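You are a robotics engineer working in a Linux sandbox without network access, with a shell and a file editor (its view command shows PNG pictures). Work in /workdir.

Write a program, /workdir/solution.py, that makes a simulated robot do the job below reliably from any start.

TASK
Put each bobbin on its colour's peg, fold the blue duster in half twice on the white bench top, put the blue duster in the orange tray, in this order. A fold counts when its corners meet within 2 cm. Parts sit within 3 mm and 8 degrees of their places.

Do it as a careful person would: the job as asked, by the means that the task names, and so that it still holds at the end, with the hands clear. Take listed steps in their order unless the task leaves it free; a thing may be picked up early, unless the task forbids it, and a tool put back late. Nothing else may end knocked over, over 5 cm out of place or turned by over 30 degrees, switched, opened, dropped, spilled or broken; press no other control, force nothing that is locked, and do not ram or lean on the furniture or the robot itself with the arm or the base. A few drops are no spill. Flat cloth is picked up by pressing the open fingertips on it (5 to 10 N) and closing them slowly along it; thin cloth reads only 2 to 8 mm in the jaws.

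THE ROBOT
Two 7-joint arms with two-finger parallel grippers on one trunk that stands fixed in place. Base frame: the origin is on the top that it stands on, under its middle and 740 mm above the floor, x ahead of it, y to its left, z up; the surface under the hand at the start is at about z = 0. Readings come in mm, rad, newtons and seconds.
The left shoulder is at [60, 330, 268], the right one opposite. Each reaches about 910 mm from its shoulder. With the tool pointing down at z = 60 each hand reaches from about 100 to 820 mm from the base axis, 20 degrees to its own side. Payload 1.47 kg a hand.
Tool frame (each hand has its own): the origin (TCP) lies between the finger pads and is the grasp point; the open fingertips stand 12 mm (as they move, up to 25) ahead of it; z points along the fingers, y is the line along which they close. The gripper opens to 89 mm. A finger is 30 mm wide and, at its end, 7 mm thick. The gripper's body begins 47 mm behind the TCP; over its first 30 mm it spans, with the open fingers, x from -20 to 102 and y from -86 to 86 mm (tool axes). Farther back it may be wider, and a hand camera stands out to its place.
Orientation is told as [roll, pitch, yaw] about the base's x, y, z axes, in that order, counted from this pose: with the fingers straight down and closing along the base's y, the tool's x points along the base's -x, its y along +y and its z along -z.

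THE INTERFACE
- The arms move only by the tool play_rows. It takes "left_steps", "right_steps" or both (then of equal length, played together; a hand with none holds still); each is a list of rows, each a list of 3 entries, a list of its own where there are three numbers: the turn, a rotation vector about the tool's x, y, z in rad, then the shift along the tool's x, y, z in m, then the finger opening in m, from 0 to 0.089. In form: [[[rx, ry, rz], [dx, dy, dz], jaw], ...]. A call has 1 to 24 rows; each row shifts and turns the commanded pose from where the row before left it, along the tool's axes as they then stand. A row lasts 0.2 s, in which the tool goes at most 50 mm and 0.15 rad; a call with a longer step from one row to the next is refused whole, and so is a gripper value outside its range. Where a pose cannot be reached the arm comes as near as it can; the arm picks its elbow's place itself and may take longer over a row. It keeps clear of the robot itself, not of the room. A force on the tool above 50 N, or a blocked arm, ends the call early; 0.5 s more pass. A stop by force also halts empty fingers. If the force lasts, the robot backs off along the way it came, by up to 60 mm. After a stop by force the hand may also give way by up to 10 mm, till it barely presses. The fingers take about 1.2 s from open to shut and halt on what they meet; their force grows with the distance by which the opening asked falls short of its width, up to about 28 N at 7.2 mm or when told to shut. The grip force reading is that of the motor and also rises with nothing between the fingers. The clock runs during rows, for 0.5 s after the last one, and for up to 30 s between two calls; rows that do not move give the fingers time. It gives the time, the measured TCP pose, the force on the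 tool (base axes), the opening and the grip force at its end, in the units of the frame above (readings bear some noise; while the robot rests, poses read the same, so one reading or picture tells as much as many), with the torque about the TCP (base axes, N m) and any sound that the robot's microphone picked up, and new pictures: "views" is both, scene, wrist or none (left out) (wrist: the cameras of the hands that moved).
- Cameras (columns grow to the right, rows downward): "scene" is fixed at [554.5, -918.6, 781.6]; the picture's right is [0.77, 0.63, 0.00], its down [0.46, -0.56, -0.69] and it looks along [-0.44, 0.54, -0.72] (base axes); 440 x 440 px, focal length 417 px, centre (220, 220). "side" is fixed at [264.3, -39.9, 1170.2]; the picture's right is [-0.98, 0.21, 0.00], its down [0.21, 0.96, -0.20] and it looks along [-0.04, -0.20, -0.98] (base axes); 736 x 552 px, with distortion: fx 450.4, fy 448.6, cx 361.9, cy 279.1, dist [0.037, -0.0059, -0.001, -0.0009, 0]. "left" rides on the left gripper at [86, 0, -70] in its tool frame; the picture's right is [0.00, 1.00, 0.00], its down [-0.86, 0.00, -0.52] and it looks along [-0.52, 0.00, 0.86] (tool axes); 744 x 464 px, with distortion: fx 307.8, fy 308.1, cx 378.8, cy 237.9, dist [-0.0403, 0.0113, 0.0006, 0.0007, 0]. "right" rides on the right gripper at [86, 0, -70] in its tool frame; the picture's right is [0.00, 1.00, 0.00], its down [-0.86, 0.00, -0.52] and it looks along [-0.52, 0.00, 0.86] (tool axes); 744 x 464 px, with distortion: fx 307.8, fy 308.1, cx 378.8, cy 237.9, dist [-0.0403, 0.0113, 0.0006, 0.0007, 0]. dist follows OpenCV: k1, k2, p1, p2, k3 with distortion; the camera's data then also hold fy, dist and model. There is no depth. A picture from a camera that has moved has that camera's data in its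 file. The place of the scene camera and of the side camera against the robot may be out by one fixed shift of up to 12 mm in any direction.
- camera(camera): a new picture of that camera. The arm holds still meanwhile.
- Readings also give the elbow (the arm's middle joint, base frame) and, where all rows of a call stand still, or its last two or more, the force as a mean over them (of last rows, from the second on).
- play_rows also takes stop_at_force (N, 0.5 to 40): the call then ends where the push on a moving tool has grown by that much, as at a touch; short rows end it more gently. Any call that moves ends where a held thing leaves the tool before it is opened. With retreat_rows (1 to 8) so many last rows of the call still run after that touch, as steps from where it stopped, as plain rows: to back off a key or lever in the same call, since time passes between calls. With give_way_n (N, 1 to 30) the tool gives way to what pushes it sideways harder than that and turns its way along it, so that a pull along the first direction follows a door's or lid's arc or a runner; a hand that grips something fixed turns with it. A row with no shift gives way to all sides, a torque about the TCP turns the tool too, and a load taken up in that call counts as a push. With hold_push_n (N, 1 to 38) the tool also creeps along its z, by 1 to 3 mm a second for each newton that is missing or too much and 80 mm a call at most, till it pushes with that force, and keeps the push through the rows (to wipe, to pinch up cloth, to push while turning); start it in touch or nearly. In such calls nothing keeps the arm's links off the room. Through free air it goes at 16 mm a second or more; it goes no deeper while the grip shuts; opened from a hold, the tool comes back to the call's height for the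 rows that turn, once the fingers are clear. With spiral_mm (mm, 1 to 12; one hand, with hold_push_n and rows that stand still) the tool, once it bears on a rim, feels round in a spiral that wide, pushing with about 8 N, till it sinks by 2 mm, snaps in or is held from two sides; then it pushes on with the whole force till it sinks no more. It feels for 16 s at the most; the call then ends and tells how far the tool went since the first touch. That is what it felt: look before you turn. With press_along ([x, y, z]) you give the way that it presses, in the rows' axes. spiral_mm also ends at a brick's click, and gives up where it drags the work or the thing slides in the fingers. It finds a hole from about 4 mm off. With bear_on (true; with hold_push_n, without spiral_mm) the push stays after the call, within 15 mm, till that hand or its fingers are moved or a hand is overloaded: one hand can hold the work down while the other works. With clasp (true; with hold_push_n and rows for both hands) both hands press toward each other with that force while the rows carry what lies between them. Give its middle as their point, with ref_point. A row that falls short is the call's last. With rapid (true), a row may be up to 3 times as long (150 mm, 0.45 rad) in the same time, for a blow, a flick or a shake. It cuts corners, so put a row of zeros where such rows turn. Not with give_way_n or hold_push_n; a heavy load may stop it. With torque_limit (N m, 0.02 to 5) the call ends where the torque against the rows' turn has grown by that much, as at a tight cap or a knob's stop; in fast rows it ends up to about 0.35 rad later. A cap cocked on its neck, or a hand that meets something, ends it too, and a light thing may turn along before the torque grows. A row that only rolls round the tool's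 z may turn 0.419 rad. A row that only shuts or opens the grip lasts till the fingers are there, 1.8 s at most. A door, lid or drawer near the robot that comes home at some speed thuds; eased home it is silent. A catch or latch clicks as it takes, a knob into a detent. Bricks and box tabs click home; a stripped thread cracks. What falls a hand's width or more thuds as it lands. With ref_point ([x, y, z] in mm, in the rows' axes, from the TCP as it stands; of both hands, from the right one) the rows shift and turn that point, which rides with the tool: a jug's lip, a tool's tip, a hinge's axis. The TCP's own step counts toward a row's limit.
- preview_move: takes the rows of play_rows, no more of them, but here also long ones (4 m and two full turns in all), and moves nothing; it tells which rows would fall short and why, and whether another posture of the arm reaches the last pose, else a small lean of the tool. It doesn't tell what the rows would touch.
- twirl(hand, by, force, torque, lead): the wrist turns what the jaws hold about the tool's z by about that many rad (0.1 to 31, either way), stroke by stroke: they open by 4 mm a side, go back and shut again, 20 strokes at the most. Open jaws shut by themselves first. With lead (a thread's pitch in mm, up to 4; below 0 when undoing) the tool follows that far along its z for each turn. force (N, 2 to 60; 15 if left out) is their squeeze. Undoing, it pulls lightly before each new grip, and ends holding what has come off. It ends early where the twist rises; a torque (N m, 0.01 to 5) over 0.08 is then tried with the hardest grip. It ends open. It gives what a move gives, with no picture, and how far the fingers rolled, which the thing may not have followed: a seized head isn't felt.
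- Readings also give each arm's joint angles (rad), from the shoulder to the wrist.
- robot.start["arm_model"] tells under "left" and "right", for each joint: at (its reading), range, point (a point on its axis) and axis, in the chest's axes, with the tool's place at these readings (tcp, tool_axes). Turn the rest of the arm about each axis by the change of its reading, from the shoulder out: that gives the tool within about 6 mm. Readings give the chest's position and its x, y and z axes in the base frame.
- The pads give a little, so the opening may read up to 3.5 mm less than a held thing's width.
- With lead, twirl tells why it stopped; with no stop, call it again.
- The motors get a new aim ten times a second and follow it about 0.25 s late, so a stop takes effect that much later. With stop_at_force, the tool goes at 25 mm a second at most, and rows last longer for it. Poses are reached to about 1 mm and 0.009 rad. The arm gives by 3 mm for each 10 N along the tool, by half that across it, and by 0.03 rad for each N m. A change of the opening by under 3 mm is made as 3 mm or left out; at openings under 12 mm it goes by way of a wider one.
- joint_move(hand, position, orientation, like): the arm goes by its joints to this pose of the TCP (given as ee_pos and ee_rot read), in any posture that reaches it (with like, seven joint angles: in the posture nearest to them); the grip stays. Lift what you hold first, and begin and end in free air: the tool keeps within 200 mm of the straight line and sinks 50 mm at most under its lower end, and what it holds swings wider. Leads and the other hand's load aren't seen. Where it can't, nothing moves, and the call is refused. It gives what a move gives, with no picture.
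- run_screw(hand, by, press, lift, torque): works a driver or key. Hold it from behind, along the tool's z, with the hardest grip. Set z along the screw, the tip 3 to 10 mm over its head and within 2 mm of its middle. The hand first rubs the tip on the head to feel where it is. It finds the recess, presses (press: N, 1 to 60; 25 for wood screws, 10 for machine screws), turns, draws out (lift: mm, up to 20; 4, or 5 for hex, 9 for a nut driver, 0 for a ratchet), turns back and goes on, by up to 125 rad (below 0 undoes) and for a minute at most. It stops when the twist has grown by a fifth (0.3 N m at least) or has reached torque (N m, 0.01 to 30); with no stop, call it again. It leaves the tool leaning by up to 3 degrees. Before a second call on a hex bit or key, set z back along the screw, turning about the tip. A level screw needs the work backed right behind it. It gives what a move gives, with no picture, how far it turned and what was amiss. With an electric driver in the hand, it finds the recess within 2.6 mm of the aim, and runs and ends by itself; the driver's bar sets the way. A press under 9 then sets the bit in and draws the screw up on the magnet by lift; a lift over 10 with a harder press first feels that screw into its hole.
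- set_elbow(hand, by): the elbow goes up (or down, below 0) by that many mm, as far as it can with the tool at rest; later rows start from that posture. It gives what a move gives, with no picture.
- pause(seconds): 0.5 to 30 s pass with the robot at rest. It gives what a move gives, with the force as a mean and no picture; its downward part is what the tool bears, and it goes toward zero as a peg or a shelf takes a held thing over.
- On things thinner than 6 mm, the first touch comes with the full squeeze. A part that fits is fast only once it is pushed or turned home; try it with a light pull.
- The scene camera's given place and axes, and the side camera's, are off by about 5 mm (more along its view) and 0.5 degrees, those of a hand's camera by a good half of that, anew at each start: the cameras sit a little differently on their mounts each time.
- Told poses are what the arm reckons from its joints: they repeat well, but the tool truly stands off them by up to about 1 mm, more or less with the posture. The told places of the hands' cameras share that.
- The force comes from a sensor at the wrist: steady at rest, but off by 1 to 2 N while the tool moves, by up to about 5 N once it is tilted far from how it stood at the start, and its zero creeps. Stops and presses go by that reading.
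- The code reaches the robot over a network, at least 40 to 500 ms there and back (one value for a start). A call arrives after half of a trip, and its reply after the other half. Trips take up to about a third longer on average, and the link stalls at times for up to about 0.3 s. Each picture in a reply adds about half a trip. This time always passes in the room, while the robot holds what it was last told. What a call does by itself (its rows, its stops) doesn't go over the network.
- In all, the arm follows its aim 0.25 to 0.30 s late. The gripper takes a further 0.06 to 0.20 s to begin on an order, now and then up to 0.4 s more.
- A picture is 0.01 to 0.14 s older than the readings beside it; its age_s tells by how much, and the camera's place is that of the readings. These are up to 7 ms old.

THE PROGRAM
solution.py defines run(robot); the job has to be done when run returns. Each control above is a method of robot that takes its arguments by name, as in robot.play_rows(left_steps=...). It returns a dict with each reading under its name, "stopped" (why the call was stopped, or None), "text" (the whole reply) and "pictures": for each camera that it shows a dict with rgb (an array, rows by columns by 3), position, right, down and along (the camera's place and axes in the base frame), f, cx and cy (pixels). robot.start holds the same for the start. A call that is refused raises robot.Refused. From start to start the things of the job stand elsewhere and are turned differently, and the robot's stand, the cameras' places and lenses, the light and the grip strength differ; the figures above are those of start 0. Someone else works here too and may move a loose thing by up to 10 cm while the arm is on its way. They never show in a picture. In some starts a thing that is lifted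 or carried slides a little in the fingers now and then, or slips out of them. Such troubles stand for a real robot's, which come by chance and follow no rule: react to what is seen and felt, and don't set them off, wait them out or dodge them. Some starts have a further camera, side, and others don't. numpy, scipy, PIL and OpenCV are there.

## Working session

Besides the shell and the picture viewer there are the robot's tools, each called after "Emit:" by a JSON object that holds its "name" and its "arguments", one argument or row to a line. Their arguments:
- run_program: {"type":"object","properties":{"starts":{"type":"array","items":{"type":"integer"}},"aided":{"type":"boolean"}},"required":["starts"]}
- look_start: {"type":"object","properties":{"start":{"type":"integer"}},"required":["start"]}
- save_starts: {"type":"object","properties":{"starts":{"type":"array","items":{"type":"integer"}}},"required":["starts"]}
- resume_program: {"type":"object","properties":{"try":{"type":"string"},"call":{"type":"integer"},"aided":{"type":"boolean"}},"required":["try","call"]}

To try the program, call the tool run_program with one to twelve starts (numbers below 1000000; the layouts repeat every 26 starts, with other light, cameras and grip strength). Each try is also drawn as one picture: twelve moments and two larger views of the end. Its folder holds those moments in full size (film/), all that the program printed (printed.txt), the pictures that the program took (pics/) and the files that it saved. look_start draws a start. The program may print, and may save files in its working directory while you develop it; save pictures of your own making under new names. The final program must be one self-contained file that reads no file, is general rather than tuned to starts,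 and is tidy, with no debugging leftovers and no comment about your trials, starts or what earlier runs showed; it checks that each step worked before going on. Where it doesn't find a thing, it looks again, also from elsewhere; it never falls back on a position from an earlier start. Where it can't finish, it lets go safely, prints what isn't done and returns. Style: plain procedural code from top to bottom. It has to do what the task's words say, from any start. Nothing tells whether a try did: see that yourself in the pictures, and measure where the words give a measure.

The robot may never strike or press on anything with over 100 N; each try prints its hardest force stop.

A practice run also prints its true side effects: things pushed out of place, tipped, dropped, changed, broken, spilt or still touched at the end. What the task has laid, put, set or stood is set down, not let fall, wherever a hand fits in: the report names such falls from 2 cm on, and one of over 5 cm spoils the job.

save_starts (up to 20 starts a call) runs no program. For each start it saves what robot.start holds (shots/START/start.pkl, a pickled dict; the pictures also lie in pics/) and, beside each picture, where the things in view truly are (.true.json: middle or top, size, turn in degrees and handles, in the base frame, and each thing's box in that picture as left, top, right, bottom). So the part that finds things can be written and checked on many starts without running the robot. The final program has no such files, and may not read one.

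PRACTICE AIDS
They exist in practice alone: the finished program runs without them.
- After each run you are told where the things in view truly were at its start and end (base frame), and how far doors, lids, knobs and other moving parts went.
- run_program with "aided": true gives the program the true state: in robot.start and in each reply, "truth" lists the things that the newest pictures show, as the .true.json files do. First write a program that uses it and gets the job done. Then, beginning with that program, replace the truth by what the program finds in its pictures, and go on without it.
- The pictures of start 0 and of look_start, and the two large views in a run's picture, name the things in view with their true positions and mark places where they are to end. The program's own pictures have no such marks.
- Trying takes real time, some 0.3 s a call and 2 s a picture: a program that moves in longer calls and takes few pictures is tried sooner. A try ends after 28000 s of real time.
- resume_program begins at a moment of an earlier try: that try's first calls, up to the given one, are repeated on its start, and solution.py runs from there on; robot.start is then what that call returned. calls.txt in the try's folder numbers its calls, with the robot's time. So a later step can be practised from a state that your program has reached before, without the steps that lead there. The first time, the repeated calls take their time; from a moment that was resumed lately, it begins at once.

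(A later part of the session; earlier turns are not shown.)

```bash
cd /workdir; wc -l src/*.py; cat src/30_bobbins.py
```

```text
   87 src/00_head.py
  233 src/10_arm.py
  308 src/20_see.py
  409 src/30_bobbins.py
  127 src/40_cloth_see.py
  332 src/50_cloth.py
  292 src/60_fold.py
   34 src/90_main.py
 1822 total


# ---------------------------------------------------------------- looking about

def side_of(hand):
    return 1 if hand == "left" else -1


def rise(hand, height):
    if place_of(hand)[2] < height - 5:
        go(hand, at(place_of(hand), height))


def park(hand):
    """Takes an empty hand out of the way, high over its own side of the bench."""
    rise(hand, 110)
    for azimuth, height in ((20, 400), (45, 400), (0, 450)):
        azimuth *= side_of(hand)
        if travel(hand, at(foot(hand) + 340 * toward(azimuth), height), pointing(azimuth + 180)):
            return


def lookouts(hand):
    """Views of the bench from high up, from one place after another."""
    rise(hand, 110)
    for azimuth, reach, height, pitch in ((20, 380, 380, 12), (75, 380, 380, 12), (-35, 380, 380, 12),
                                          (-65, 380, 330, 0), (0, 300, 280, -5), (50, 450, 280, 5), (100, 300, 300, 0)):
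        azimuth *= side_of(hand)
        if travel(hand, at(foot(hand) + reach * toward(azimuth), height), pointing(azimuth + 180, pitch)):
            yield look(hand)


def look_at(hand, xy, distance, turn=0.0, aside=0.0):
    """A view of a place on the bench, with the camera turned from its outer side by about that much; or None."""
    for lean, twist in itertools.product((0.0, 15.0, 30.0), (1.0, 0.6)):
        yaw = heading(xy - foot(hand)) + 180 + turn * twist
        axes = pointing(yaw, 22 - lean)
        sight = unit(axes @ vec(-0.39, 0, 0.92))
        place = at(xy + aside * across(toward(yaw)), 0) - distance * sight - axes @ vec(86, 0, -70)
        place[2] = max(place[2], HOVER)
        if travel(hand, place, axes):
            return look(hand)
    return None


def survey():
    """Finds the bench's front edge and the holder, and picks the hand for the bobbins."""
    for hand in HANDS:
        park(hand)
    for hand in HANDS[::-1]:
        views = []
        for view in lookouts(hand):
            views.append(view)
            front, length = max((bench_edge(v, 0, 1, (300, -900), (750, 900)) for v in views), key=lambda e: e[1])
            view["holder"] = search_holder(view, foot(hand) - (200, 520), foot(hand) + (420, 520), cell=4.0)
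            pose, colours, score = max((v["holder"] for v in views), key=lambda h: h[2])
            trace("survey", hand, front, length, view["holder"])
            if len(views) >= 3 and length > 250 and score > 0.5:
                now.update({"front": front - 8, "holder": pose, "colours": colours, "survey": views})
                return min(HANDS, key=lambda h: norm(foot(h) - pose[:2]))
        park(hand)
    raise GiveUp("the bobbin holder is not in sight")


def track_holder(view):
    """Brings the holder's pose up to date from a view; tells whether it was seen."""
    pose, count = fit_holder(view, now["holder"], (3.0, 1.5))
    if count < 110:
        rough, _, score = search_holder(view, now["holder"][:2] - 130, now["holder"][:2] + 130, now["colours"], now["seated"])
        other, other_count = fit_holder(view, rough)
        if score > 0.3 and other_count > count + 10:
            pose, count = other, other_count
    trace("holder", pose, count)
    if count >= 60:
        now["holder"] = vec(*pose[:2], now["holder"][2] + wrap(pose[2] - now["holder"][2]))
    return count >= 60


def find_holder(hand):
    views = (look_at(hand, now["holder"][:2], distance) for distance in (280, 380))
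    if not any(view and track_holder(view) for view in itertools.chain(views, lookouts(hand))):
        raise GiveUp("the bobbin holder is lost from sight")


def calibrate_on_holder(hand):
    """Measures how the hand's camera sits on its mount."""
    for _ in range(3):
        views, poses = [], []
        for distance, turn, aside in ((260, -85, 40), (200, 0, 0), (260, 85, 40)):
            view = look_at(hand, now["holder"][:2], distance, turn, aside)
            if view and track_holder(view):
                views.append(view)
                poses.append(now["holder"])
        if len(views) > 1 and np.ptp(poses, axis=0).max() < 16:
            correction, pose, spread = calibrate(views, poses)
            trace("calibration", correction, pose, spread)
            if spread < 1.2:
                now[hand + " camera"], now["holder"] = correction, pose
                return
        find_holder(hand)


# ---------------------------------------------------------------- bobbins

def peg_of(colour):
    return peg_places(now["holder"])[now["colours"].index(colour)]


def loose_bobbin(view, colour, low, high):
    """The foot (x, y, z) of an upright bobbin on the bench or the holder's plate, with its score; or None."""
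    found = []
    for level in (0.0, PLATE_TOP):
        seen = see_bobbin(view, colour, low, high, level + BOBBIN_HEIGHT)
        if seen and level_at(seen[0]) == level and seen[1] > (0.38 if on_holder(seen[0], 25) else 0.1):
            found.append((at(seen[0], level), seen[1]))
    return max(found, key=lambda f: f[1], default=None)


def bobbin_anywhere(views, colour):
    found = (loose_bobbin(view, colour, (-200, -900), (now["front"], 900)) for view in views)
    return max((f for f in found if f), key=lambda f: f[1], default=(None,))[0]


def obstacles_for(colour):
    loose = [(spot[:2], BOBBIN_RADIUS) for c, spot in now["spots"].items() if c != colour and spot is not None]
    return loose + [(peg_of(c), BOBBIN_RADIUS if c in now["seated"] else BORE_RADIUS) for c in COLOURS]


def finger_room(xy, axes, obstacles):
    """Room beside the open fingers, and under the camera if that hangs low, at a grip on a bobbin."""
    parts = [xy + side * 38 * axes[:2, 1] for side in (-1, 1)]
    if (axes @ vec(102, 0, -47))[2] < 12:
        parts.append(xy + (axes @ vec(95, 0, -55))[:2])
    return min([norm(part - spot) - radius for part in parts for spot, radius in obstacles] + [32.0])


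def hover_posture(hand, place, axes):
    """A posture at hover height from which the hand can sink to a pose; or None."""
    other = other_balls(hand)
    low = posture(hand, place, axes, other)
    high = None if low is None else inverse(hand, at(place, HOVER), axes, low)
    return high if high is not None and clearance(hand, high, other) > 8 else None


def approaches(hand, spot, pitch, obstacles=()):
    """Tool poses and hover postures for taking or setting an upright bobbin, the best first."""
    outward = heading(spot[:2] - foot(hand)) + 180
    merits = {turn: finger_room(spot[:2], pointing(outward + turn, pitch), obstacles) for turn in range(-150, 151, 15)}
    for turn in sorted(merits, key=lambda t: 0.06 * abs(t) - merits[t]):
        place, axes = spot + GRIP_HEIGHT * UP, pointing(outward + turn, pitch)
        joints = hover_posture(hand, place, axes) if merits[turn] > 12 else None
        if joints is not None:
            yield place, axes, joints


def hover_over(hand, choices):
    """Goes over the first of the poses to which the hand can then sink."""
    for place, axes, joints in itertools.islice(choices, 4):
        if travel(hand, at(place, HOVER), axes, joints, HOVER - 10) and reachable(hand, [(place, axes, None)]):
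            return True
        if now["reading"]["stopped"] and gap_of(hand) < 30:
            break
    return False


def holds_bobbin(hand):
    return 33 < gap_of(hand) < 44 and now[hand + " jaw"] == 0


def low_way(hand, colour):
    """Marks that take a gripped bobbin toward its peg just over the bench, as far as the way is free."""
    start, axes, obstacles = place_of(hand) + SKIM * UP, axes_of(hand), obstacles_for(colour)
    ways = []
    for aside in (0, 20, -20, 40, -40, 60, -60):
        direction, joints, end = toward(heading(peg_of(colour) - start[:2]) + aside), joints_of(hand), start
        for place in start + np.arange(12, 500, 12)[:, None] * at(direction, 0):
            joints = inverse(hand, place, axes, joints)
            lifted = None if joints is None else inverse(hand, at(place, HOVER), axes, joints)
            if (lifted is None or not unfolded(lifted) or clearance(hand, joints) < 15 or on_holder(place[:2], 45)
                    or room_at(place[:2]) < 30 or finger_room(place[:2], axes, obstacles) < 16
                    or min(norm(place[:2] - spot) - radius for spot, radius in obstacles) < BOBBIN_RADIUS + 12):
                break
            end = min(end, place, key=lambda p: norm(p[:2] - peg_of(colour)))
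        ways.append([(start, axes, None), (end, axes, None)])
    return min(ways, key=lambda way: norm(way[-1][0][:2] - peg_of(colour)))


def grip_and_lift(hand, place, axes, colour=None):
    """Sinks round a bobbin, grips it and comes up again; one bound for its peg stays low while it can. Tells whether it is held."""
    if not go(hand, place, axes, 60.0, stop_at_force=10):
        go(hand, jaw=0.0)
    if holds_bobbin(hand) and colour:
        way = low_way(hand, colour)
        trace("skim", way[0][0], way[1][0], norm(way[1][0][:2] - peg_of(colour)))
        move({hand: way}, step=20.0, least=2)
        now["spots"][colour] = at(place_of(hand), level_at(place_of(hand)[:2]))
    if not holds_bobbin(hand):
        go(hand, jaw=60.0)
    go(hand, at(place_of(hand), HOVER), axes, step=20.0)
    trace("lifted", gap_of(hand))
    return holds_bobbin(hand)


def take_bobbin(hand, colour):
    """From the hover, looks at an upright bobbin twice on the way down and takes it. Tells whether it is held."""
    axes = axes_of(hand)
    for tolerance in (14.0, 4.0):
        spot = now["spots"][colour]
        seen = loose_bobbin(look(hand), colour, spot[:2] - 15, spot[:2] + 15)
        trace("take", colour, spot, seen)
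        if seen is None or norm(seen[0] - spot) > tolerance:
            rise(hand, HOVER + 60)
            seen = loose_bobbin(look(hand), colour, spot[:2] - 150, spot[:2] + 150)
            now["spots"][colour] = seen[0] if seen and seen[1] > 0.45 else None
            return False
        now["spots"][colour] = seen[0]
        if tolerance > 5:
            go(hand, seen[0] + (BOBBIN_HEIGHT + 34) * UP, axes, 60.0)
    return grip_and_lift(hand, now["spots"][colour] + GRIP_HEIGHT * UP, axes, colour)


def release_bobbin(hand, opening=53.0):
    go(hand, jaw=opening)
    rise(hand, HOVER)


def seat_bobbin(hand, colour, pitch):
    """Carries the held bobbin to its peg and lowers it to the plate. Tells whether it got down."""
    for _ in range(4):
        if not holds_bobbin(hand) or not hover_over(hand, approaches(hand, at(peg_of(colour), PLATE_TOP), pitch)):
            return False
        planned, axes = peg_of(colour), axes_of(hand)
        if not track_holder(look(hand)):
            find_holder(hand)
        elif norm(peg_of(colour) - planned) < 12 and holds_bobbin(hand):
            aimed = peg_of(colour)
            go(hand, at(aimed, PEG_TOP + GRIP_HEIGHT + 18), axes)
            if track_holder(look(hand)) and norm(peg_of(colour) - aimed) < 3 and holds_bobbin(hand):
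                seat = at(peg_of(colour), PLATE_TOP + GRIP_HEIGHT)
                truth_log("over peg", colour)
                move({hand: [(seat + (PEG_TOP - PLATE_TOP + 12) * UP, axes, None), (seat - 2 * UP, axes, None)]},
                     step=5.0, stop_at_force=8)
                trace("lowered", place_of(hand) - seat, now["reading"][hand + "_contact_force"])
                if 15 < place_of(hand)[2] - seat[2] < PEG_TOP - PLATE_TOP + 3 and holds_bobbin(hand):
                    go(hand, least=3, hold_push_n=8, spiral_mm=5, press_along=(axes.T @ -UP).tolist())
                    trace("spiral", place_of(hand) - seat)
                short = place_of(hand)[2] - seat[2]
                if short < 15 and holds_bobbin(hand):
                    return True
                if short > PEG_TOP - PLATE_TOP - 8:
                    rise(hand, HOVER)
                    return False
            rise(hand, HOVER)
    return False


def free_spots(hand, colour):
    """Bare places within easy reach of a hand, the roomiest first."""
    xy = grid((100, -800), (now["front"], 800), 25.0).reshape(-1, 2)
    room = np.min([room_at(xy)] + [np.linalg.norm(xy - spot, axis=1) - radius for spot, radius in obstacles_for(colour)], axis=0)
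    merit = np.minimum(room, 110) - 0.15 * np.abs(np.linalg.norm(xy - foot(hand), axis=1) - 330)
    return [xy[i] for i in np.argsort(-merit)[:150] if room[i] > 45 and not on_holder(xy[i], 40)]


def set_down(hand, colour, choices):
    """Stands the held bobbin on the bench, by the first of the poses that can be reached."""
    if holds_bobbin(hand) and hover_over(hand, choices) and holds_bobbin(hand):
        go(hand, at(place_of(hand), GRIP_HEIGHT + 25))
        go(hand, at(place_of(hand), 22), step=4.0, stop_at_force=4)
        now["spots"][colour] = at(place_of(hand), 0)
        release_bobbin(hand, 70.0)
    elif holds_bobbin(hand):
        raise GiveUp(f"there is no place to set the {colour} bobbin down")
    else:
        go(hand, jaw=60.0)
        now["spots"][colour] = None


def helping_hands(hand):
    """The hand and then the other one, with the idle one out of the way."""
    yield hand
    park(hand)
    yield other_hand(hand)


def shift_bobbin(hand, colour):
    """Moves an awkwardly placed bobbin, with either hand, to where the given hand reaches it easily."""
    for helper in helping_hands(hand):
        for pitch in (0, -10, 15, -22, 30):
            if hover_over(helper, approaches(helper, now["spots"][colour], pitch, obstacles_for(colour))):
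                if take_bobbin(helper, colour):
                    set_down(helper, colour, (choice for xy in free_spots(hand, colour)[::3]
                                              for choice in approaches(helper, at(xy, 0), pitch, obstacles_for(colour))))
                if helper != hand:
                    park(helper)
                return


def upright_poses(helper, hand, colour, pitch):
    """Poses with room for a hand that leans far over while it stands a bobbin up."""
    obstacles = obstacles_for(colour)
    for xy in free_spots(hand, colour)[::2]:
        for turn in (0, -30, 30, -60, 60, -90, 90):
            axes = pointing(heading(xy - foot(helper)) + 180 + turn, pitch)
            behind = [xy - distance * unit(axes[:2, 2]) for distance in (55, 100, 150)]
            if all(norm(p - spot) > radius + 88 for p in behind for spot, radius in obstacles) and room_at(behind[0]) > 60:
                joints = hover_posture(helper, at(xy, 26), axes)
                if joints is not None:
                    yield at(xy, 26), axes, joints
                    break


def stand_up(hand, colour, pose):
    """Takes a bobbin that lies on its side by its winding, tips it upright and sets it down."""
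    obstacles = obstacles_for(colour)
    for helper in helping_hands(hand):
        for pitch, flip in itertools.product((-8, 5, -16), (0, 180)):
            place, axes = at(pose, level_at(pose[:2]) + 31), pointing(pose[2] + flip, pitch)
            joints = hover_posture(helper, place, axes) if finger_room(pose[:2], axes, obstacles) > 9 else None
            if joints is None or not hover_over(helper, iter([(place, axes, joints)])):
                continue
            go(helper, jaw=60.0)
            seen = see_lying_bobbin(look(helper), colour, pose[:2] - 20, pose[:2] + 20, obstacles)
            trace("stand up", colour, pose, seen)
            if seen is not None and abs(wrap(2 * (seen[2] - pose[2]))) < 60:
                axes = pointing(pose[2] + flip + wrap(2 * (seen[2] - pose[2])) / 2, pitch)
                place = at(seen, place[2]) - 10 * axes[:, 2] * (1, 1, 0)
                go(helper, at(place, 75), axes)
                if grip_and_lift(helper, place, axes):
                    set_down(helper, colour, upright_poses(helper, hand, colour, min(pitch + 72, 66)))
            if helper != hand:
                park(helper)
            return


def search_bobbin(hand, colour):
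    """Looks all over the bench for a bobbin, and sets it upright if it lies on its side."""
    now["spots"][colour] = None
    go(hand, jaw=OPEN)
    for view in lookouts(hand):
        box = (-200, -900), (now["front"], 900)
        upright, lying = loose_bobbin(view, colour, *box), see_lying_bobbin(view, colour, *box, obstacles_for(colour))
        trace("search", colour, upright, lying)
        if upright and (lying is None or upright[1] > 0.6):
            now["spots"][colour] = upright[0]
            return
        if lying is not None:
            stand_up(hand, colour, lying)
            return


def is_seated(view, colour):
    top = PLATE_TOP + BOBBIN_HEIGHT
    seen = see_bobbin(view, colour, peg_of(colour) - 10, peg_of(colour) + 10, top)
    trace("seated", colour, seen, peg_of(colour))
    return seen is not None and norm(seen[0] - peg_of(colour)) < 5


def put_bobbin(hand, colour):
    """One attempt at getting a bobbin onto its peg, or into a better place for that."""
    spot, obstacles = now["spots"][colour], obstacles_for(colour)
    if spot is None or (spot[2] > 0 and norm(spot[:2] - peg_of(colour)) < 10):
        view = look_at(hand, peg_of(colour), 220) if spot is not None else None
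        if view and track_holder(view) and is_seated(view, colour):
            now["seated"].append(colour)
        else:
            search_bobbin(hand, colour)
        return
    pitches = sorted((0, -8, -15, -22, -26, 15), key=lambda p: now["failed"].count((colour, p)))
    pitches = (p for p in pitches if any(approaches(hand, at(peg_of(colour), PLATE_TOP), p)))
    pitch = next((p for p in pitches if any(approaches(hand, spot, p, obstacles))), None)
    trace("bobbin", colour, spot, "pitch", pitch)
    if pitch is None or now["failed"].count((colour, pitch)) > 1:
        shift_bobbin(hand, colour)
        now["failed"] = [entry for entry in now["failed"] if entry[0] != colour]
    elif not hover_over(hand, approaches(hand, spot, pitch, obstacles)):
        now["failed"].append((colour, pitch))
    elif take_bobbin(hand, colour):
        spot = now["spots"][colour]
        if seat_bobbin(hand, colour, pitch):
            release_bobbin(hand)
            now["spots"][colour] = at(peg_of(colour), PLATE_TOP)
            if is_seated(look(hand), colour):
                now["seated"].append(colour)
        else:
            now["failed"] += [(colour, pitch)] * holds_bobbin(hand)
            set_down(hand, colour, approaches(hand, spot, pitch, obstacles))


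def turn_of(hand, colour):
    """Pegs close to the arm come first, as the hand leans over the others there; then the bobbins nearest the holder."""
    spot = now["spots"][colour]
    return min(norm(peg_of(colour) - foot(hand)), 165), np.inf if spot is None else norm(spot[:2] - now["holder"][:2])


def put_bobbins(hand):
    calibrate_on_holder(hand)
    views = [{**view, **corrected(view["told"], now[hand + " camera"])} for view in now.pop("survey")]
    now["spots"] = {colour: bobbin_anywhere(views, colour) for colour in COLOURS}
    map_room(views)
    trace("spots", now["spots"])
    for colour in sorted(COLOURS, key=lambda c: turn_of(hand, c)) * 3:
        for _ in range(5):
            if colour not in now["seated"]:
                put_bobbin(hand, colour)
    go(hand, jaw=OPEN)
    missing = [colour for colour in COLOURS if colour not in now["seated"]]
    if missing:
        raise GiveUp("these bobbins are not on their pegs: " + ", ".join(missing))
```

```bash
cd /workdir; cat src/00_head.py src/50_cloth.py
```

```text
"""Bobbins onto their pegs, then the duster is spread, folded twice and laid in the tray.

Lengths are in mm and angles in degrees, in the base frame, unless a name says otherwise.
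"""
import itertools

import cv2
import numpy as np
from scipy import ndimage
from scipy.optimize import least_squares, linear_sum_assignment
from scipy.spatial.transform import Rotation

HANDS = ("left", "right")
DOWN = np.diag([-1.0, 1.0, -1.0])
UP = np.array([0.0, 0.0, 1.0])
OPEN = 89.0

COLOURS = ("red", "yellow", "green", "blue", "white", "black")
HUES = {"red": (0, 17), "copper": (-37, 14), "yellow": (-80, 17), "green": (-141, 22), "blue": (122, 24)}
BOBBIN_RADIUS, BOBBIN_HEIGHT, BORE_RADIUS, WINDING_RADIUS = 20.5, 46.0, 5.0, 18.0
PLATE_TOP, PEG_TOP, DISC_RADIUS = 10.0, 48.0, 28.0
PEG_GRID = np.array([(u, v) for v in (-34.0, 34.0) for u in (-68.0, 0.0, 68.0)])
PLATE_HALF = np.array([104.0, 70.0])
GRIP_HEIGHT, SKIM, HOVER = 43.0, 10.0, 118.0
BENCH_DEPTH = 680.0
MAP_CORNER, MAP_CELL = np.array([-250.0, -950.0]), 5.0
TRAY_HALF, TRAY_FLOOR, TRAY_RIM = 136.0, 4.0, 28.0
ALONG_STRIPES, ACROSS_STRIPES, DUSTER = 391.0, 377.0, 384.0
FINGER_REACH, PINCH_JAW = 25.0, 60.0
JUT, BITE, ASIDE, BOW = 22.0, 19.0, 17.0, 45.0
END_JAWS = (42.0, 58.0)
BLUNT, ONE_LAYER = 18.0, 2.35
ROUNDS, TRIES = 30, 3

now = {}


class GiveUp(Exception):
    """A step cannot be finished."""


# ---------------------------------------------------------------- geometry

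def vec(*values):
    return np.array(values, float)


def at(xy, z):
    return vec(xy[0], xy[1], z)


def norm(v):
    return float(np.linalg.norm(v))


def unit(v):
    return v / max(norm(v), 1e-9)


def heading(v):
    return float(np.degrees(np.arctan2(v[1], v[0])))


def toward(angle):
    return vec(np.cos(np.radians(angle)), np.sin(np.radians(angle)))


def across(v):
    return vec(-v[1], v[0])


def wrap(angle):
    return (angle + 180.0) % 360.0 - 180.0


def plane_turn(angle):
    return np.array([toward(angle), toward(angle + 90.0)]).T


def pointing(yaw, pitch=0.0, roll=0.0):
    """Tool axes; with a positive pitch the fingers lean toward the camera's side and lift it."""
    return Rotation.from_euler("xyz", [roll, pitch, yaw], degrees=True).as_matrix() @ DOWN


def turn_between(a, b):
    return Rotation.from_matrix(a.T @ b).as_rotvec()



# ---------------------------------------------------------------- handling cloth

def view_from_above(hand, y):
    """A view of the bench's front part, left and right of y; None if the hand cannot get there."""
    rise(hand, 110)
    y = np.clip(y, foot(hand)[1] - 480, foot(hand)[1] + 480)
    for back, height, pitch in ((70, 350, -2), (50, 350, 0), (110, 290, 8)):
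        if travel(hand, vec(now["front"] - back, y, height), pointing(180, pitch)):
            return look(hand)
    return None


def find_tray():
    for hand, y in (("left", now["tray"][1]), ("left", 400), ("left", 0), ("right", 100)):
        park(other_hand(hand))
        view = view_from_above(hand, y)
        tray = view and see_tray([view])
        if tray is not None:
            now["tray"] = tray
            return
    raise GiveUp("the tray is not in sight")


def find_duster():
    """Looks at all of the duster from above, with the left hand if it is thought to be in the tray."""
    hand = "left" if now["duster y"] > now["tray"][1] - TRAY_HALF else "right"
    park(other_hand(hand))
    go(hand, jaw=OPEN)
    best = None
    for y in (None, None, -500, -150, 200, None):
        view = view_from_above(hand, now["duster y"] if y is None else y)
        duster = view and see_duster(view)
        if duster and (best is None or duster["area"] > 0.9 * best["area"]):
            best, now["duster y"], now["edge"] = duster, duster["middle"][1], see_front(view)
            if duster["area"] > 12000 and duster["hidden"].mean() < 0.03 and abs(now["duster y"] - place_of(hand)[1]) < 170:
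                break
    if best is None:
        raise GiveUp("the duster is not in sight")
    if hand == "left":
        park(hand)
    cloth_log("survey", best)
    return best


def holds_cloth(hand):
    return now[hand + " jaw"] == 0 and gap_of(hand) > 0.5


def grip_of(hand):
    """Where the fingertips are; then the hand's yaw, how far it bows aside, and how far its fingers are swung to the front."""
    return vec(*(place_of(hand) + FINGER_REACH * axes_of(hand)[:, 2]), *now[hand + " turn"])


def carry_pose(hand, grip):
    """The tool pose for a grip, tilted as far as the arm needs."""
    radial = grip[:2] - foot(hand)
    yaw = heading(radial) + 180 + np.clip(grip[3] - heading(radial) - 180, -165, 165)
    wanted = spin(vec(0, -1, 0), np.radians(grip[5])) @ pointing(yaw, 0, grip[4])
    tilts = (0, -10, 10, -20, 20, -30, 30, -40, 40, 50, 60, 70)
    for margin, tilt in (*itertools.product((-5,) if grip[4] and grip[2] < 70 else (28, 10, -100), tilts), (0, 0)):
        axes = spin(at(-across(unit(radial)), 0), np.radians(tilt)) @ wanted
        place = grip[:3] - FINGER_REACH * axes[:, 2]
        joints = posture(hand, place, axes, margin=margin)
        if joints is not None and (margin < 28 or unfolded(joints)):
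            break
    return place, axes, None


def carry(paths, step=30.0, **options):
    """Takes one hand or both through their grips; upright where these give a yaw only. Tells whether the cloth is still held."""
    paths = {hand: np.array([grip_of(hand)] + [(*grip, 0, 0)[:6] for grip in path]) for hand, path in paths.items()}
    lengths = np.max([np.linalg.norm(np.diff(path[:, :3], axis=0), axis=1) for path in paths.values()], axis=0)
    stopped = move({hand: [carry_pose(hand, grip) for a, b, length in zip(path, path[1:], lengths)
                           for grip in np.linspace(a, b, int(length / 90) + 2)[1:]] for hand, path in paths.items()}, step, **options)
    for hand, path in paths.items():
        now[hand + " turn"] = path[-1, 3:]
    return all(holds_cloth(hand) for hand in paths) and (not stopped or "stop_at_force" in options)


def shifted(hand, x=0.0, y=0.0, z=0.0):
    return grip_of(hand) + (x, y, z, 0, 0, 0)


def let_go(hands, opening=PINCH_JAW):
    move({hand: [(None, None, opening)] for hand in hands}, least=8)
    move({hand: [(place_of(hand) + 30 * UP, None, None)] for hand in hands}, 12.0)
    carry({hand: [shifted(hand, z=70)[:4]] for hand in hands})


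def off_holder(x, y):
    """The nearest place, to the left or ahead, at which the fingers can come down beside the holder."""
    places = (vec(x, y) + distance * way for distance in itertools.count(0, 5) for way in (vec(0, 1), vec(0.5, 0.5), vec(0.4, 0)))
    return next(xy for xy in places if not on_holder(xy, 48) and norm(xy - foot("right")) > 125)


def put_down():
    """Lowers whatever cloth is still held to the bench, and opens both hands."""
    holding = [hand for hand in HANDS if holds_cloth(hand)]
    for hand in HANDS:
        if hand not in holding:
            go(hand, jaw=OPEN)
            park(hand)
    if holding:
        grips = {hand: grip_of(hand) for hand in holding}
        middle = np.mean([grip[1] for grip in grips.values()])
        shift = np.clip(middle, now["tray"][1] - 520, now["tray"][1] - 300) - middle
        if max(grip[2] for grip in grips.values()) > 45:
            carry({hand: [(*off_holder(now["front"] - 170, y + shift), level, yaw) for level in (max(z / 2, 25), 25)]
                   for hand, (_, y, z, yaw, *_) in grips.items()})
        let_go(holding)


def finger_space(xy, inward, jaw, margin=4):
    """Whether open fingers round a point stay on the bench, off the holder and off the tray's rim."""
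    fingers = xy + np.array([s * inward + t * across(inward) for s in np.linspace(-1, 1, 4) * (jaw / 2 + 8) for t in (-15, 0, 15)])
    beyond = np.abs((fingers - now["tray"][:2]) @ plane_turn(now["tray"][2])) - (TRAY_HALF - 15)
    off_tray = np.linalg.norm(np.maximum(beyond, 0), axis=1).min() > 15 + margin or beyond.max() < 0
    return xy[0] < now["front"] - 8 - margin and not on_holder(fingers, 2 + margin).any() and off_tray


def over(xy, z, axes):
    """The tool's place at a height, with the lowest part of its fingertips above a point."""
    return at(xy - FINGER_REACH * axes[:2, 2] + 11 * np.clip(axes[2, 0] / 0.15, -1, 1) * axes[:2, 0], z)


def pinch_plans(hand, xy, inward, jaw):
    """The ways (yaw, pitch, hover posture) in which a hand can pinch at a point, closing along a direction; upright ones first."""
    outward = heading(xy - foot(hand)) + 180
    turns = sorted((wrap(heading(inward) + side - outward) for side in (90, -90)), key=abs)
    for pitch, turn in itertools.product((0, -9, 9, -18, 18), turns):
        if abs(turn) < 155 and finger_space(xy, inward, jaw):
            axes = pointing(outward + turn, pitch)
            joints = hover_posture(hand, over(xy, 20, axes), axes)
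            if joints is not None:
                yield outward + turn, pitch, joints


def close_look(hand, xy, plan):
    """Hovers over a point with the fingers ready, and gives the duster as seen from there; or None."""
    rise(hand, 110)
    go(hand, jaw=PINCH_JAW)
    now[hand + " turn"], axes = vec(plan[0], 0, 0), pointing(*plan[:2])
    return see_duster(look(hand)) if travel(hand, over(xy, HOVER, axes), axes, plan[2], HOVER - 10) else None


def pinch(hand, xy, inward, pitch, jaw, lift=20.0, follow=0.0):
    """Presses the open fingertips on the cloth, closes them along it and lifts a little. Tells whether it is held."""
    now[hand + " turn"][0] += wrap(2 * (heading(inward) + 90 - grip_of(hand)[3])) / 2
    axes = pointing(grip_of(hand)[3], pitch)
    go(hand, over(xy, 80, axes), axes, jaw)
    go(hand, over(xy, 58, axes), axes, stop_at_force=5)
    go(hand, over(xy, 10, axes), axes, step=5.0, stop_at_force=3)
    trace("touched", hand, place_of(hand), inward, pitch)
    press = {"hold_push_n": 7, "press_along": (axes.T @ -UP).tolist()}
    go(hand, least=2, **press)
    go(hand, place_of(hand) + at(follow * inward, 0), jaw=0.0, least=10, **press)
    go(hand, place_of(hand) + lift * UP, step=9.0)
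    cloth_log("pinched " + hand)
    if not holds_cloth(hand):
        let_go([hand])
    return holds_cloth(hand)


def corner_near(duster, xy, reach):
    corners = [corner for corner in (duster["corners"] if duster else []) if norm(corner["tip"] - xy) < reach]
    return max(corners, key=lambda corner: corner["score"] - norm(corner["tip"] - xy) / 60, default=None)


def pinch_point(corner):
    """Where to pinch a corner along its middle line, so that the outer finger comes down just beyond its tip."""
    return corner["tip"] + (PINCH_JAW / 2 - 8) * corner["inward"]


def corner_plan(hand, corner):
    return next(pinch_plans(hand, pinch_point(corner), corner["inward"], PINCH_JAW), None)


def pinch_corner(hand, corner, plan, lift=20.0):
    """Looks closely at a corner and pinches it. Tells whether it is held."""
    duster = close_look(hand, pinch_point(corner), plan)
    seen = corner_near(duster, corner["tip"], 45 if corner["score"] > 0.3 else 25)
    trace("corner", hand, corner["tip"], corner["score"], seen and (seen["tip"], seen["score"]))
    if seen is None and duster:
        nearest = min(duster["outline"], key=lambda point: norm(point - corner["tip"]))
        seen = {**corner, "tip": nearest} if norm(nearest - corner["tip"]) < 25 else None
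    if seen is None or not finger_space(pinch_point(seen), seen["inward"], PINCH_JAW, -2):
        return False
    return pinch(hand, pinch_point(seen), seen["inward"], plan[1], PINCH_JAW, lift)


def pinch_best(hand, corners, merit):
    """Pinches the best corner within reach, passing over places where that has failed. Tells whether it is held."""
    def worth(corner):
        return merit(corner) - 0.5 * sum(norm(corner["tip"] - tip) < 30 for tip in now["missed"])

    for corner in sorted(corners, key=worth, reverse=True):
        plan = corner_plan(hand, corner)
        if plan:
            now["missed"] = [] if pinch_corner(hand, corner, plan) else now["missed"] + [corner["tip"]]
            return holds_cloth(hand)
    return False


# ---------------------------------------------------------------- spreading

def pointedness(duster, corner):
    """How far a corner stands out of the duster, from 0 to 1."""
    return 1 - np.sum(np.linalg.norm(duster["inner"] - corner["tip"], axis=1) < 50) * 1.5 ** 2 / (np.pi * 50 ** 2 / 2)


def draw_out():
    """Hangs the duster from the right hand and lays it down drawn out, so that a corner trails. Tells whether it is still held."""
    first = min(now["tray"][1] - TRAY_HALF - 40, 150)
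    lanes = (now["front"] - back for back in range(150, 80, -5))
    x = next((x for x in lanes if not on_holder(grid((x, first - 560), (x + 1, first), 20.0), 50).any()), now["front"] - 80)
    top, y = np.sqrt(2) * DUSTER - 5, grip_of("right")[1]
    if not carry({"right": [(x, y, 330, 180), (x, (y + first) / 2, top, 180), (x, first, top, 180)]}, 40.0):
        return False
    now["reading"] = now["robot"].pause(seconds=1.0)
    cloth_log("hanging")
    path = ((15, top - 35), (190, top - 150), (520, 60), (570, 25), (535, 22))
    return carry({"right": [(x, first - ahead, z, 180) for ahead, z in path]})


def trailing_corners(hand, y, way):
    """The corners that the free hand sees lying farthest along a way, and how far the duster reaches from the other hand."""
    view = view_from_above(hand, y)
    duster, grip = view and see_duster(view), grip_of(other_hand(hand))[:2]
    if not duster:
        return [], 0.0
    cloth_log("trailing", duster)
    end = {"tip": duster["outline"][(duster["outline"] @ way).argmax()], "inward": -way, "score": -1.0}
    corners = [corner for corner in duster["corners"] + [end] if (end["tip"] - corner["tip"]) @ way < 90 and norm(corner["tip"] - grip) > 170]
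    return corners, np.linalg.norm(duster["outline"] - grip, axis=1).max()


def take_trailing_corner(hand, y, way, thickest):
    """With the free hand, pinches the corner that lies farthest along a way; a thicker grip is tried anew. Tells whether both hold."""
    for last in (False, False, True):
        if pinch_best(hand, trailing_corners(hand, y, way)[0], lambda corner: corner["score"] + corner["tip"] @ way / 80):
            if last or gap_of(hand) < thickest:
                break
            let_go([hand])
    return all(holds_cloth(hand) for hand in HANDS)


def draw_out_fully(duster):
    """Draws the duster out, and again by what trails, till it is as long as from corner to corner. Tells whether it is held."""
    middle = {"tip": duster["middle"], "inward": vec(0, 1), "score": -2.0}
    corners, way = duster["corners"] + [middle], vec(0, -1)
    for last in (False, False, False, True):
        def merit(corner):
            return pointedness(duster, corner) * (way[1] < 0) + 0.3 * corner["score"] + corner["tip"] @ way / 400

        if not pinch_best("right", corners, merit) or not draw_out():
            return False
        way = vec(0, 1)
        corners, length = trailing_corners("left", grip_of("right")[1] + 400, way)
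        trace("drawn length", length)
        if last or length > DUSTER + 10:
            return True
        let_go(["right"])
        park("left")


def beside_tray(half):
    """The y of the middle of a place beside the tray and clear of the holder, for hands so far to each side of it."""
    for gap in (55, 44, 34, 24, 15, 8):
        y = now["tray"][1] - TRAY_HALF - gap - max(half + 16, ALONG_STRIPES / 2)
        if not on_holder(grid((now["front"] - 250, y - ALONG_STRIPES / 2), (now["front"], y), 10.0)).any():
            break
    return y


def abreast(y, back, z, half, yaws):
    """Grips for both hands, to each side of a y, so far back from the bench's front edge."""
    places = {hand: (now["front"] - back, y + side_of(hand) * half) for hand in HANDS}
    return {hand: vec(*(off_holder(*xy) if z < 105 else xy), z, yaws[hand]) for hand, xy in places.items()}


def carry_both(stations, step=30.0, **options):
    return carry({hand: [station[hand] for station in stations] for hand in HANDS}, step, **options)


def hang_taut(longest):
    """Lifts the duster between the hands and draws it taut. Gives half their distance and their yaws; None if it is lost."""
    span = (grip_of("left") - grip_of("right"))[:2]
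    yaws = {hand: grip_of(hand)[3] + 90 - heading(span) for hand in HANDS}
    lifted = {hand: shifted(hand, z=100) for hand in HANDS}
    half = min(norm(span), longest) / 2 - 5
    if not carry_both([lifted, abreast(beside_tray(half), 60, DUSTER, half, yaws)], 35.0):
        return None
    middle = (grip_of("left") + grip_of("right")) / 2
    apart = {hand: vec(middle[0], middle[1] + side_of(hand) * longest / 2, *grip_of(hand)[2:]) for hand in HANDS}
    if not carry_both([apart], 2.5, stop_at_force=4):
        return None
    half = (grip_of("left") - grip_of("right"))[1] / 2 - 5 * bool(now["reading"]["stopped"])
    trace("stretched", half, now["reading"]["stopped"] is not None, now["reading"]["left_contact_force"], now["reading"]["right_contact_force"])
    cloth_log("taut")
    return half, yaws


def lay_slantwise(half, yaws):
    """Lays down a duster that hangs from opposite corners, with the other two toward the front."""
    depth = min(DUSTER ** 2 / (2 * half + 55), DUSTER - 45)
    path = ((10, depth + 30, 0), (25, depth + 10, 0), (90, depth - 35, 0), (235, max(depth - 200, 80), 0), (245, 70, 0), (235, 22, 10))
    return carry_both([abreast(beside_tray(half), back, z, half - slack, yaws) for back, z, slack in path], 22.0)


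def spread_out(half, yaws):
    """Draws the hanging duster over the bench's front edge, which smooths it, until its front part lies flat."""
    y = now["duster y"] = beside_tray(0)
    if carry_both([abreast(y, -35, DUSTER, half, yaws)], 20.0):
        now["reading"] = now["robot"].pause(seconds=1.5)
        path = ((-35, 305), (0, 300), (125, 265), (242, 170), (275, 100), (280, 25))
        carry_both([abreast(y, back, z, half, yaws) for back, z in path], 20.0)
        cloth_log("spread")


def spread(duster):
    """Gets two neighbouring corners into the hands, as what trails when the duster is laid down is a corner, and lays it out."""
    if not draw_out_fully(duster) or not take_trailing_corner("left", grip_of("right")[1] + 400, vec(0, 1), OPEN):
        return
    hung = hang_taut(np.sqrt(2) * DUSTER - 55)
    if not hung or not lay_slantwise(*hung):
        return
    let_go(["right"])
    hung = take_trailing_corner("right", grip_of("left")[1] - 250, vec(1, 0), 3.5) and hang_taut(DUSTER - 30)
    if hung:
        spread_out(*hung)
```

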